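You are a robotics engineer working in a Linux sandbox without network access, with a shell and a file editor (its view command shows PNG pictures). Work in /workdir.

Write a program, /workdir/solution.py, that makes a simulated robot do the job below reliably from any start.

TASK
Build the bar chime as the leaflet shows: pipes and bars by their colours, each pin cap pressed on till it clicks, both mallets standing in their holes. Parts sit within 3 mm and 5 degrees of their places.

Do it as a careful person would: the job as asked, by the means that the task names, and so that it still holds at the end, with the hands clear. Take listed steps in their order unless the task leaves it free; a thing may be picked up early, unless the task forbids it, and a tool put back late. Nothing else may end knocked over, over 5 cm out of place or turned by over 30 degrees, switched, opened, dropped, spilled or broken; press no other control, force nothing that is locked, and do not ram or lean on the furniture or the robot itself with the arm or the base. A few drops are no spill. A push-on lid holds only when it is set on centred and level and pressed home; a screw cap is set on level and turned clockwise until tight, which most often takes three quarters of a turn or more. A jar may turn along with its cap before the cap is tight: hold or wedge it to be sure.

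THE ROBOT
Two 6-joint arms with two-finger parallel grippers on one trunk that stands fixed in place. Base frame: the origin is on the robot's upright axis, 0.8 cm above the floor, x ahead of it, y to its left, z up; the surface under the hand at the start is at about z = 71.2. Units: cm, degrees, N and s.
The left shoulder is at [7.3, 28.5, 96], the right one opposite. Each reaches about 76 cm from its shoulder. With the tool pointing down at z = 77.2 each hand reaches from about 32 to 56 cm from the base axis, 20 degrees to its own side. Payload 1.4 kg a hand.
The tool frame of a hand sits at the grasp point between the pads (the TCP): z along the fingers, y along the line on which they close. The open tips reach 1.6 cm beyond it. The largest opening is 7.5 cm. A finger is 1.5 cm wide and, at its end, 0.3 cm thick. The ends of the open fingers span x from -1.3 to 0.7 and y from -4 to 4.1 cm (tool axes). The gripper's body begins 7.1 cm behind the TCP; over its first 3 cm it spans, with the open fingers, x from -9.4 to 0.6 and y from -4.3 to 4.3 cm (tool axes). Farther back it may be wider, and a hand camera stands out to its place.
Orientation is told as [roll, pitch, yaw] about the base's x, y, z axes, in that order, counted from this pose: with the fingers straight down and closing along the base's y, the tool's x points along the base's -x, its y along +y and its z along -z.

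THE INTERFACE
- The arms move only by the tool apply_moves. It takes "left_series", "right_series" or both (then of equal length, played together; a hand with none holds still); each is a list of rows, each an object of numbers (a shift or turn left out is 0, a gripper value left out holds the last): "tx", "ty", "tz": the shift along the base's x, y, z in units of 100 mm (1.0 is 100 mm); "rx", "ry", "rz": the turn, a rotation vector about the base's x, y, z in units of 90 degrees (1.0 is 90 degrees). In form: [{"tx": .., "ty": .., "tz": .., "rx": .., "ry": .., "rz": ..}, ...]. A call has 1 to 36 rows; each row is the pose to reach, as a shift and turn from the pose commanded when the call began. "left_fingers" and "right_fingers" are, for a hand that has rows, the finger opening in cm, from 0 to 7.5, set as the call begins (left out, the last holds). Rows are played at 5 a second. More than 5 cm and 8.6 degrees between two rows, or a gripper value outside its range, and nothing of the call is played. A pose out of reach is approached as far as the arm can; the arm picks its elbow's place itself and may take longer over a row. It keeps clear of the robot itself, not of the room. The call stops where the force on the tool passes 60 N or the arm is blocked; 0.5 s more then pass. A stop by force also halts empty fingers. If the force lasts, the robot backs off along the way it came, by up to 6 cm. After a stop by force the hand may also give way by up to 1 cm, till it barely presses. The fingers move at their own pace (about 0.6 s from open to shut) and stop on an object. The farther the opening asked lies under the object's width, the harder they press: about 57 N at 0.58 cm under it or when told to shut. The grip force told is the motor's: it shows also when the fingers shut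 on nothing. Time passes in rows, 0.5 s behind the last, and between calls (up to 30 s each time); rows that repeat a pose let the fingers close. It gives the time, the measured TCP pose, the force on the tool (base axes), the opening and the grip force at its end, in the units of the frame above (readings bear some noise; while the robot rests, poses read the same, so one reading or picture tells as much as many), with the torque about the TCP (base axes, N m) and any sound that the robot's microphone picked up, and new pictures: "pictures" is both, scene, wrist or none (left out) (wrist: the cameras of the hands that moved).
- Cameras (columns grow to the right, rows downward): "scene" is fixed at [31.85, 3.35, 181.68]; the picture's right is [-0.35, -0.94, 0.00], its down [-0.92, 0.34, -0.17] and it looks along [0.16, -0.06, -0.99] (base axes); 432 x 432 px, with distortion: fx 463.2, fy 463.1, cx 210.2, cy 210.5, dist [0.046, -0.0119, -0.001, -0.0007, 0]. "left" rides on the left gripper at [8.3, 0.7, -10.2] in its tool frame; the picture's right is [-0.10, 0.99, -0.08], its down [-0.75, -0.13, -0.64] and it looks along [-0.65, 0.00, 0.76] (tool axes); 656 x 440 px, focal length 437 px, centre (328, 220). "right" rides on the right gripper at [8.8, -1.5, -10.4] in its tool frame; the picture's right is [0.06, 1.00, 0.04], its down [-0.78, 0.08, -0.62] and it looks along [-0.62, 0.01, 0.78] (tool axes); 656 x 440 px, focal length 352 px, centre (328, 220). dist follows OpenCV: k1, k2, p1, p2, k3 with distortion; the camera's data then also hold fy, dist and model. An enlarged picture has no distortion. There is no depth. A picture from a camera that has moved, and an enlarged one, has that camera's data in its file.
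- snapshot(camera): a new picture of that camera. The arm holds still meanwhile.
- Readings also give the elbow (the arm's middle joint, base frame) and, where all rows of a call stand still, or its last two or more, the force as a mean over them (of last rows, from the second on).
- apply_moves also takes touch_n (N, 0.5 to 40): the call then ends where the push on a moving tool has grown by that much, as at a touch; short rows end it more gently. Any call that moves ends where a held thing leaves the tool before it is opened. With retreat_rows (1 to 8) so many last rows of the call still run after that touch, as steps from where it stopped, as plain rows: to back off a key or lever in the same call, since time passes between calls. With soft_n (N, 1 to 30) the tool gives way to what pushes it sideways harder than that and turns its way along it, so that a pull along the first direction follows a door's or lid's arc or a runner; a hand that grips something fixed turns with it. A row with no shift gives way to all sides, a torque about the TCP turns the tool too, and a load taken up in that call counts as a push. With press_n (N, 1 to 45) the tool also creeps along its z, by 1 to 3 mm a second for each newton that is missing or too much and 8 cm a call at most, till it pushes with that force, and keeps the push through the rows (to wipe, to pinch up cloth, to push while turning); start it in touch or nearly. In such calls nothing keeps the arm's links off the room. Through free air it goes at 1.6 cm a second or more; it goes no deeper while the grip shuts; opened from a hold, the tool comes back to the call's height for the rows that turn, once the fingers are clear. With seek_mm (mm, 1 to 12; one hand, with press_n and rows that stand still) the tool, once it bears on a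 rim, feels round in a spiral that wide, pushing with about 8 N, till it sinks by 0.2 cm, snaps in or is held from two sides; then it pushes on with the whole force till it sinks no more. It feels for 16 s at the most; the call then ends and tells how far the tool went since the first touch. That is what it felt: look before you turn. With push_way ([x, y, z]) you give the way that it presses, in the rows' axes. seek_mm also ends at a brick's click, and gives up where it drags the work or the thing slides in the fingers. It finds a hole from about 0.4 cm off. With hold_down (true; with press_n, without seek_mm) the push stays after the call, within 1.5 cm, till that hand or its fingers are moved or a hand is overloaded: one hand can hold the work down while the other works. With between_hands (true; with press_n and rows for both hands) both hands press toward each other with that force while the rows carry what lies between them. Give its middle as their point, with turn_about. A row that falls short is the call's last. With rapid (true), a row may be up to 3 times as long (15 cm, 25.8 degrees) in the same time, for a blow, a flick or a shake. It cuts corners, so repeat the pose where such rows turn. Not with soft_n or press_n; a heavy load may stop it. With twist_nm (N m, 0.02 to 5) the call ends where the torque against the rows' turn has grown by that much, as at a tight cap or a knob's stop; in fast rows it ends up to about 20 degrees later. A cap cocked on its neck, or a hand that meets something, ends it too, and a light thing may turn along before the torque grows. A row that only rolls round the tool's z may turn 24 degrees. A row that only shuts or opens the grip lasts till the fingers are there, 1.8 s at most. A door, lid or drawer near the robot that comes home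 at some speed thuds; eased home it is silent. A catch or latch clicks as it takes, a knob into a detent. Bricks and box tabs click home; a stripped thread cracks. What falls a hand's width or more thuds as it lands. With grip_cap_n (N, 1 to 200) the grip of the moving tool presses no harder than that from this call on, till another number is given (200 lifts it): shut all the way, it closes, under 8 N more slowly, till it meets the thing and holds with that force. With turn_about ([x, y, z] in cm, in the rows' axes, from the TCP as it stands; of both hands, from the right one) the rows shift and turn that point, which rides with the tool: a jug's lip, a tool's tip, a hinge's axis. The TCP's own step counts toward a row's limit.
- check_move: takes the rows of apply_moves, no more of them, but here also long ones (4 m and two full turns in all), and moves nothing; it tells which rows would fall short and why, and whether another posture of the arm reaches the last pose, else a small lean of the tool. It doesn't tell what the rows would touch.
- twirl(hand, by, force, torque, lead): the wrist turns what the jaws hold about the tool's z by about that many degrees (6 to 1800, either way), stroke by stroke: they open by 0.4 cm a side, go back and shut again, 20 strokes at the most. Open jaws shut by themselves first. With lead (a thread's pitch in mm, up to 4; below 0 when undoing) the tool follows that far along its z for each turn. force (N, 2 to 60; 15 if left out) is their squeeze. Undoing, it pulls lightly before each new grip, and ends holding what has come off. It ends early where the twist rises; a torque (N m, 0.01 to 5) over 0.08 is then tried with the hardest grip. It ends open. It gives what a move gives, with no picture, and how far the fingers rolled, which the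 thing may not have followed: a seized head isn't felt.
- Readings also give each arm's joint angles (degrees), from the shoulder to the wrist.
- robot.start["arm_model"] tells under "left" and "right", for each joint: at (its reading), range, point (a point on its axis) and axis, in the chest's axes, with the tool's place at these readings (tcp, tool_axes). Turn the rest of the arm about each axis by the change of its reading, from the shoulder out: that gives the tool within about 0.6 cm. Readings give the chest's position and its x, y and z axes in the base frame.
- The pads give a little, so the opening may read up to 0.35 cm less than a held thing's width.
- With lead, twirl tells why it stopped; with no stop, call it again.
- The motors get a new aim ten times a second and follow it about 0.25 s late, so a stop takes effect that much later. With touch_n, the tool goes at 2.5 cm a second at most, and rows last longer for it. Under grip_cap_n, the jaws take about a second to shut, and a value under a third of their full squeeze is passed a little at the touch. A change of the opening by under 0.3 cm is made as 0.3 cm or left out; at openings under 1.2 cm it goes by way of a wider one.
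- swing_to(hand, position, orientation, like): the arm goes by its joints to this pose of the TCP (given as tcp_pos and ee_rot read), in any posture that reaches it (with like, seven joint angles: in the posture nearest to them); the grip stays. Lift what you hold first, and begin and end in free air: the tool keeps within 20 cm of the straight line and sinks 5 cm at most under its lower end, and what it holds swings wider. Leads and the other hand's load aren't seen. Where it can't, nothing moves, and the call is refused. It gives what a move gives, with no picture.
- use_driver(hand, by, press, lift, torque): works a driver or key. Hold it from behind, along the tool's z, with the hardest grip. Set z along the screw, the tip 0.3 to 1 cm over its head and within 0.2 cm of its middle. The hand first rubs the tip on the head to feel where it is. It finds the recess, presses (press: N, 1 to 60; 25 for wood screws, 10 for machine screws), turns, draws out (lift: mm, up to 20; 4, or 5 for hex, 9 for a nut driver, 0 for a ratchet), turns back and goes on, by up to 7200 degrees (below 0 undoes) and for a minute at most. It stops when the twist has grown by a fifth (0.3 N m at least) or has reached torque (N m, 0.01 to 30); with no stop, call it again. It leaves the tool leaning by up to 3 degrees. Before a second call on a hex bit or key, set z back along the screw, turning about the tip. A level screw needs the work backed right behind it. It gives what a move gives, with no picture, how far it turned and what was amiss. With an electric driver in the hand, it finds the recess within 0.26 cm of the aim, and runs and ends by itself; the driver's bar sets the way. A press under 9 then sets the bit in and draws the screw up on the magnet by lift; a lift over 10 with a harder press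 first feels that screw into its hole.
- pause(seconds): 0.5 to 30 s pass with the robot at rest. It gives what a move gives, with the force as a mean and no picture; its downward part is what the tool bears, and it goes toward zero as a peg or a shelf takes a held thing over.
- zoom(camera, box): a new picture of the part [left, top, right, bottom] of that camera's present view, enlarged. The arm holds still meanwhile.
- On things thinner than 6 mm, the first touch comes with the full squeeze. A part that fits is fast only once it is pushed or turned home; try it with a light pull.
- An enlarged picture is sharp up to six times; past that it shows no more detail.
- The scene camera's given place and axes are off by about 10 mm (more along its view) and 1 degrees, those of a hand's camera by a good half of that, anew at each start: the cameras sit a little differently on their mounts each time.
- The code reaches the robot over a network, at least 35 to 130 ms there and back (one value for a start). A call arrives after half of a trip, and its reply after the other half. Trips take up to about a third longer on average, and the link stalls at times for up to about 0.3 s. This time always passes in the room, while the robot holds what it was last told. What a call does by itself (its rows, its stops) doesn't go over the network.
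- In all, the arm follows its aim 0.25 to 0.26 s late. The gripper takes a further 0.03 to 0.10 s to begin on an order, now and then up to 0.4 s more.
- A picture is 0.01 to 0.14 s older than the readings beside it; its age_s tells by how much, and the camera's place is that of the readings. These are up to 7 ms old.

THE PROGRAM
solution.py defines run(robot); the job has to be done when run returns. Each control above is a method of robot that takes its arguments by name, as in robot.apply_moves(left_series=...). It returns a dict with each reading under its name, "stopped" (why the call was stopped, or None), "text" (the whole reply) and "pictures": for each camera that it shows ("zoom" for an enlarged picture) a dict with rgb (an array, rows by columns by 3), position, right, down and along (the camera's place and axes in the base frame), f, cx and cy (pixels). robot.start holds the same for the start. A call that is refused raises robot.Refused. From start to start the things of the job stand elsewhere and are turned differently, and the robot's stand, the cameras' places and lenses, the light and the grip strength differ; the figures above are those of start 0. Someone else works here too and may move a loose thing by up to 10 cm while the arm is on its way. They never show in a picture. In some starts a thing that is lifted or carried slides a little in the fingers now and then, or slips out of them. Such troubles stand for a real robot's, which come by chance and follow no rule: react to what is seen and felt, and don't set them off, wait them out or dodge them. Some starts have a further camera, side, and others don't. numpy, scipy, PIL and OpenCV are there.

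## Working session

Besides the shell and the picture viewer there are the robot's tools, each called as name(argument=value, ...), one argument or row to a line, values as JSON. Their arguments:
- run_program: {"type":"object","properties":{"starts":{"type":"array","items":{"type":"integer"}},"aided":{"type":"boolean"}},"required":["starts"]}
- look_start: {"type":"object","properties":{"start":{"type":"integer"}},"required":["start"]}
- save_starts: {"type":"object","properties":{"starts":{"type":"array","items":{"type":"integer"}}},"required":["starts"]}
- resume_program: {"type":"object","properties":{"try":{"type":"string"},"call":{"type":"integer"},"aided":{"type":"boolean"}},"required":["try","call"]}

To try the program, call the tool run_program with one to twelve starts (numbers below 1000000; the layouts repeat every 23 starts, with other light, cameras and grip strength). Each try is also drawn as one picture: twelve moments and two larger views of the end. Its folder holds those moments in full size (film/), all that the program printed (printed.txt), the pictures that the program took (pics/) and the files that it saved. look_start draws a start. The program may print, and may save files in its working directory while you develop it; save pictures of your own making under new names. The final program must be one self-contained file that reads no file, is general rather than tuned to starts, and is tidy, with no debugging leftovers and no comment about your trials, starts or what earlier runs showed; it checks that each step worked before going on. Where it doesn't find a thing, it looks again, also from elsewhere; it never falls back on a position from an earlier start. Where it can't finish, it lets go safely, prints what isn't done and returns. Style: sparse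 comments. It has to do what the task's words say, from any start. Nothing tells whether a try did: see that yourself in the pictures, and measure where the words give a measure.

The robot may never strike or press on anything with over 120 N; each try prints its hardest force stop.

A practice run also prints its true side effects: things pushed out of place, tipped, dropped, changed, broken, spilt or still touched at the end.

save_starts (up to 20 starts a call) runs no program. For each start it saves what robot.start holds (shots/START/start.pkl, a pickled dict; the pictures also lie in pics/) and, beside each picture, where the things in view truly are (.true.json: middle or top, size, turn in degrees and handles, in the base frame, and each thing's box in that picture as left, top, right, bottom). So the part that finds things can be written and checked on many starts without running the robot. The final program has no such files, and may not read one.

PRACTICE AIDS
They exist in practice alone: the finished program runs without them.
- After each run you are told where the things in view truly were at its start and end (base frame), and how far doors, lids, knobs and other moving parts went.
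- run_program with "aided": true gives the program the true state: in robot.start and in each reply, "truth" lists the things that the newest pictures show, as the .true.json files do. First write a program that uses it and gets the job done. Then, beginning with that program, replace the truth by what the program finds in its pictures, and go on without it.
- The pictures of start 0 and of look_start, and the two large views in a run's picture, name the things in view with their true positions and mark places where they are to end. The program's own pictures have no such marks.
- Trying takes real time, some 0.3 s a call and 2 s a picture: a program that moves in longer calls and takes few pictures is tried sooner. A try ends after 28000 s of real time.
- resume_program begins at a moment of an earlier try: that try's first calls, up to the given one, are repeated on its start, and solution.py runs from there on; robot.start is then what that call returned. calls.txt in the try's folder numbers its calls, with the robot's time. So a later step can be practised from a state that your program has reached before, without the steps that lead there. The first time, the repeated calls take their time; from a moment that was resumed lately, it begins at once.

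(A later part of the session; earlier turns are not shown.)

```bash
cd /workdir && ls && ls dev runs | head -200 && wc -l src/*
```

```text
build.sh
dev
m.png
m1.png
m2.png
m3.png
ma.png
mb.png
pics
runs
shots
solution.py
src
start0
dev:
D5.pkl
P.pkl
a.py
arm0.py
base0.py
bun.py
bundle.py
cal7.pkl
cal_028_23.pkl
cal_028_25.pkl
cal_028_27.pkl
cal_028_28.pkl
cal_028_30.pkl
cal_028_32.pkl
cal_032_29.pkl
cal_032_31.pkl
cal_032_33.pkl
cal_032_34.pkl
cal_032_47.pkl
cal_032_49.pkl
collect.py
dv.py
e1.py
ed.py
fitframe.py
full.py
geo0.py
h1.py
hook.py
hue0.pkl
hue1.pkl
inj.py
k1.py
k2.py
lib.py
lib_old.py
lo.py
lo2.py
log.py
los.pkl
m1.py
m2.py
m3.py
m4.py
m5.py
m6.py
m7.py
m8.py
m9.py
mk.py
mont.py
ms
old
p1.py
p2.py
p2.txt
p3.py
p3a.txt
p3b.txt
p4.py
p5.py
poses5.pkl
s.py
src_025
src_028
src_032
src_035
sv7.pkl
t10.py
t11.py
t12.py
t13.py
t14.py
t15.py
t16.py
t2.py
t3.py
t4.py
t5.py
t6.py
t7.py
t8.py
t9.py
t_kin.py
u1.py
u1a.out
u1b.out
u2.py
u3.py
u4.py
u5.py
u_new.cmp
u_new1.txt
u_new2.txt
u_old.cmp
u_old1.txt
u_old2.txt
ua.txt
ub.txt
vis.py
w1.py
w2.py
w3.py
w4.py
w5.py
w6.py
w7.py
w8.py
w9.py
which.txt
x1.py
x10.py
x11.py
x12.py
x13.py
x14.py
x15.out
x15.pkl
x15.py
x15_0.out
x15_0.pkl
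x15_1.out
x15_1.pkl
x15s.py
x16.py
x17.py
x18.py
x2.py
x3.py
x4.py
x5.py
x6.py
x7.py
x8.py
x9.py
y1.py
y10.py
y11.py
y12.py
y13.py
y14.py
y15.py
y15.txt
y16.py
y17.py
y18.py
y19.py
y2.py
y20.py
y21.py
y3.py
y4.py
y4a.txt
y4b.txt
y5.py
y6.py
y7.py
y8.py
y9.py
z1.py
z2.py
z2_new0.pkl
z2_new1.pkl
z2_old0.pkl
z2_old1.pkl
z2_snew0.pkl
z2_snew1.pkl
z2_sold0.pkl
z2_sold1.pkl
z2s.py
z3.py
z4.py
z5.py
z6.py

runs:
002_start1
003_start0
004_start0
005_start0
006_start0
007_start0
007_start1
007_start10
007_start11
007_start2
007_start3
007_start4
007_start5
007_start6
007_start7
007_start8
007_start9
008_start0
008_start1
008_start10
008_start11
008_start2
008_start3
   507 src/1_vis.py
   219 src/2_kit.py
   253 src/3_arm.py
   322 src/4_bench.py
   220 src/5_plan.py
   260 src/6_eyes.py
   233 src/7_job.py
  2014 total
```

```bash
cd /workdir && cat src/7_job.py
```

```text
# ---------------------------------------------------------------- the job

class Job(Eyes):
    def pick(self, move, part):
        """Takes the part up; gives False if it lies so differently that the grip has to be planned anew."""
        arm, opening = move.arm, part.width + 2 * SLACK
        self.reach(arm, raised(move.pick, RISE), opening)
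        arm.fingers(opening)
        planned = part.spun_like(move.pick @ inv(move.grip))
        self.locate(arm, part)
        part.T = part.spun_like(planned)
        if (np.abs(offset(part.T, planned)) > [1.5, 1.5, 1.1, 15, 15, 15]).any():
            return False
        T = part.T @ inv(planned) @ move.pick
        arm.dip(T, 2.4, -0.15)
        arm.fingers(0, grip_cap_n=200)
        if abs(arm.width - part.width) > 0.5:
            arm.fingers(opening)
            raise Trouble(f"the {part.name} is not in the fingers")
        hold = inv(arm.T) @ part.T
        arm.load, arm.hold = part, nudged(hold, np.r_[0, -hold[1, 3], 0, swing(hold[:3, 1], (0, 1, 0))])
        for shift in self.bench.lift_off(part):
            arm.glide(pose(shift) @ T)
        return True

    def gauge(self, arm):
        """The held part's pose in the tool's axes, with what the arm is off by here."""
        part, axes = arm.load, block_diag(arm.T[:3, :3], arm.T[:3, :3])
        part.T = arm.T @ arm.hold
        if self.sight(arm, part, axes @ loose((0.3, 0.15, 0.3), (2, 4, 2)) @ axes.T) < 0.4:
            raise Trouble(f"the {part.name} is not to be seen in the fingers")
        return inv(arm.T) @ part.T

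    def entered(self, part, seat):
        mouths = np.array(part.mouths())
        points = carry(seat, part.foot) + mouths[:, :1] * self.bench.T[:3, 0]
        shifts = carry(part.T @ inv(seat), points) - points
        return (shifts[:, 2] < mouths[:, 1] - 0.25).all() and np.abs(shifts[:, :2]).max() < 0.4

    def insert(self, arm, seat):
        """Brings the held part into its hole or onto its pins; gives the tool's pose at the first touch."""
        part, point, lags = arm.load, self.bench.mouth(arm.load), []
        rim = raised(seat, part.entry)
        T = rim @ inv(arm.hold)
        self.reach(arm, raised(T, 2.6))
        part.T = raised(rim, 1.5)
        self.watch(arm, raised(T, -part.entry), point)
        observer = self.plan.other(arm) if self.watching else arm
        depth = unit((point - (observer.T @ observer.mount)[:3, 3]) * [1, 1, 0])  # the way that is seen least well
        skid, end = arm.skid(T, carry(arm.hold, part.foot)), float(part.mouths()[-1][1]) - part.entry - 0.95
        for trim in (0, 0, 0, 0.15, -0.15, 0, 0.3, -0.3, 0.45, -0.45):
            lags += arm.dip(T, 2.6, 1.5, carry(arm.hold, part.foot))
            T = pose(trim * depth - 0.2 * skid - np.mean(lags, axis=0)) @ rim @ inv(self.gauge(arm))
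            arm.dip(T, 1.2, end)
            self.gauge(arm)
            if not self.entered(part, seat) and np.hypot(*(carry(part.T, part.foot) - point)[:2]) < 0.3:
                arm.glide(pose(-skid) @ raised(T, end - 0.4), 0.3)  # frees a part wedged against the far side
                self.gauge(arm)
            if arm.clicked or self.entered(part, seat):
                return T
        raise Trouble(f"the {part.name} doesn't go in")

    def let_go(self, arm, T):
        """Opens the fingers round the load, which then rests at T."""
        part, arm.load = arm.load, None
        part.T = T
        arm.fingers(part.width + 2 * SLACK)

    def release(self, arm, T):
        if arm.load:
            self.let_go(arm, T)
        arm.glide(raised(arm.T, RISE))

    def stand_up(self, arm, T, seat):
        """Lets a mallet go so that it stays upright in its loose hole, and rights it if it tips."""
        mallet, head = arm.load, self.gauge(arm)[:3, 3]
        T = pose((seat[:3, 3] - carry(T, head)) * [1, 1, 0]) @ T
        for allowed in [0.17] * 7 + [0.21] * 3 + [0.25] * 2 + [np.inf]:
            arm.load = mallet
            arm.fingers(0, grip_cap_n=2)
            arm.run(arm.line(arm.true(arm.aim), T, 0.4) + arm.shaken(T, 0.5))
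            arm.fingers(0, grip_cap_n=200)
            arm.run(arm.rows(arm.pushing(T, head, np.linspace(0, 1, 12)), 0.3))
            arm.run([arm.aim] * 11, mallet.width + 0.2)
            self.let_go(arm, seat)
            self.sight(arm, mallet, mallet.play)
            if self.bench.off_seat(mallet)[0] < allowed:
                return
            arm.glide(pose((mallet.T - seat)[:3, 3] * [1, 1, 0]) @ T, 0.4)

    def check(self, arm, part):
        """Looks whether a part that was let go sits in its place."""
        share = self.sight(arm, part, part.play)
        beside, above, lean = self.bench.off_seat(part)
        part.done = share > 0.4 and max(beside, above) < 0.27 + 0.05 * max(len(self.plan.failed) - 3, 0) and lean < 4
        if not part.done:
            raise Trouble(f"the {part.name} doesn't sit in its place")

    def check_mallets(self, holder, newest):
        """Looks at the standing mallets with both hands, since setting one may tip the other."""
        other = self.plan.other(holder)
        for mallet in [newest] + [m for m in self.bench.mallets if m.done]:
            middle = self.bench.mouth(mallet) + UP * 4
            if mallet is not newest:
                self.park(holder)
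                self.watch(holder, holder.T, middle)
            self.watch(other, other.T, middle)
            self.check(other, mallet)

    def fit(self, move, part):
        """Puts the held part in its place."""
        arm, seat = move.arm, raised(move.place @ inv(move.grip), -part.drop)
        arm.clicked = False
        home = raised(self.insert(arm, seat), part.drop - part.entry)
        arm.glide(home, 0.5)
        if isinstance(part, Cap):
            part.done = arm.press(home, arm.hold[:3, 3], [24])
        if isinstance(part, Mallet):
            self.stand_up(arm, home, seat)
        self.release(arm, seat)
        if isinstance(part, Mallet):
            self.check_mallets(arm, part)
        elif not isinstance(part, Cap):
            self.check(arm, part)

    def push_home(self, cap):
        """Presses a cap that is too tight for the grip with the shut fingertips till it clicks."""
        cap.T, point = self.bench.T @ cap.seat, self.bench.mouth(cap)
        pushes = self.plan.pushes(carry(cap.T, cap.high * UP))
        arm, T = pushes[cap.pushed % len(pushes)]
        cap.pushed += 1
        arm.clicked = False
        self.reach(arm, raised(T, RISE), 0)
        self.watch(arm, T, point)
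        lags = arm.dip(T, 2.6, 1.5, TIP)
        if self.sight(arm, cap, loose(0.15, 1)) < 0.55 or not self.bench.on_pin(cap):
            self.bench.misses.append((cap.name, point))
            cap.T = None
            raise Trouble("the pin cap is not on its pin")
        T = pose(((arm.T @ arm.hold - cap.T)[:3, 3] - np.mean(lags, axis=0))) @ T
        arm.dip(T, 1.2, -0.2)
        cap.done = arm.press(T, TIP, [38, 50, 60])
        arm.glide(raised(T, RISE))

    def set_down(self, move):
        arm = move.arm
        T = move.place @ inv(move.grip) @ inv(arm.hold)
        self.reach(arm, raised(T, 2.4))
        arm.dip(T, 1.8, -0.25)
        self.release(arm, move.target)

    def advance(self):
        """Carries the next part to its place, or a leg of the way."""
        part = self.bench.next_part()
        if self.bench.on_pin(part):
            self.push_home(part)
            return part.done
        move = self.plan.next_move(part)
        self.plan.failed.append(move)
        if self.pick(move, part):
            if move.target is None:
                self.fit(move, part)
            else:
                self.set_down(move)
        self.plan.failed.pop()
        return part.done

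    def free_hands(self):
        for arm in self.arms:
            if arm.load:
                arm.play([arm.aim] * 3)
                if arm.width > 0.45:
                    self.set_down(self.plan.way_down(arm))
                arm.load = None

    def set_up(self):
        for arm in self.arms:
            arm.fold()
        self.find_bench()
        self.calibrate()

    def place_next(self, look_first):
        """Fits one more part, looking at things afresh whenever a step fails."""
        self.plan.failed = []
        for _ in range(15):
            try:
                if look_first:
                    self.free_hands()
                    self.survey()
                look_first = False
                if self.advance():
                    return
            except (Trouble, self.robot.Refused) as trouble:
                print(f"Looking again: {trouble}.")
                look_first = True
        raise Trouble(f"the {self.bench.next_part().name} can't be fitted")

    def build(self):
        bench = self.bench
        for kind in (bench.pipes, bench.bars, bench.caps, bench.mallets):
            for k in range(sum(not part.done for part in kind)):
                self.place_next(look_first=k == 0 or bench.next_part().T is None)

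    def finish(self):
        """Lets go of whatever is held, on the mat or else on what lies under it, and draws the hands back."""
        with suppress(Trouble, self.robot.Refused):
            self.free_hands()
        for arm in self.arms:
            if arm.load:
                with suppress(Trouble, self.robot.Refused):
                    arm.play(arm.line(arm.T, raised(arm.T, self.bench.mat_z - arm.T[2, 3])), touch_n=8)
                    self.release(arm, arm.T @ arm.hold)
        if self.plan:
            self.park_both()


def run(robot):
    job = Job(robot)
    try:
        try:
            job.set_up()
        except (Trouble, robot.Refused) as trouble:
            print(f"Looking again: {trouble}.")
            job.finish()
            job.set_up()
        job.build()
    except (Trouble, robot.Refused) as trouble:
        print(f"Stopped: {trouble}.")
    job.finish()
    left = [part.name for part in job.bench.parts if not part.done] if job.bench else ["all parts"]
    print("Not in place: " + ", ".join(left) + "." if left else "The bar chime is built.")
```

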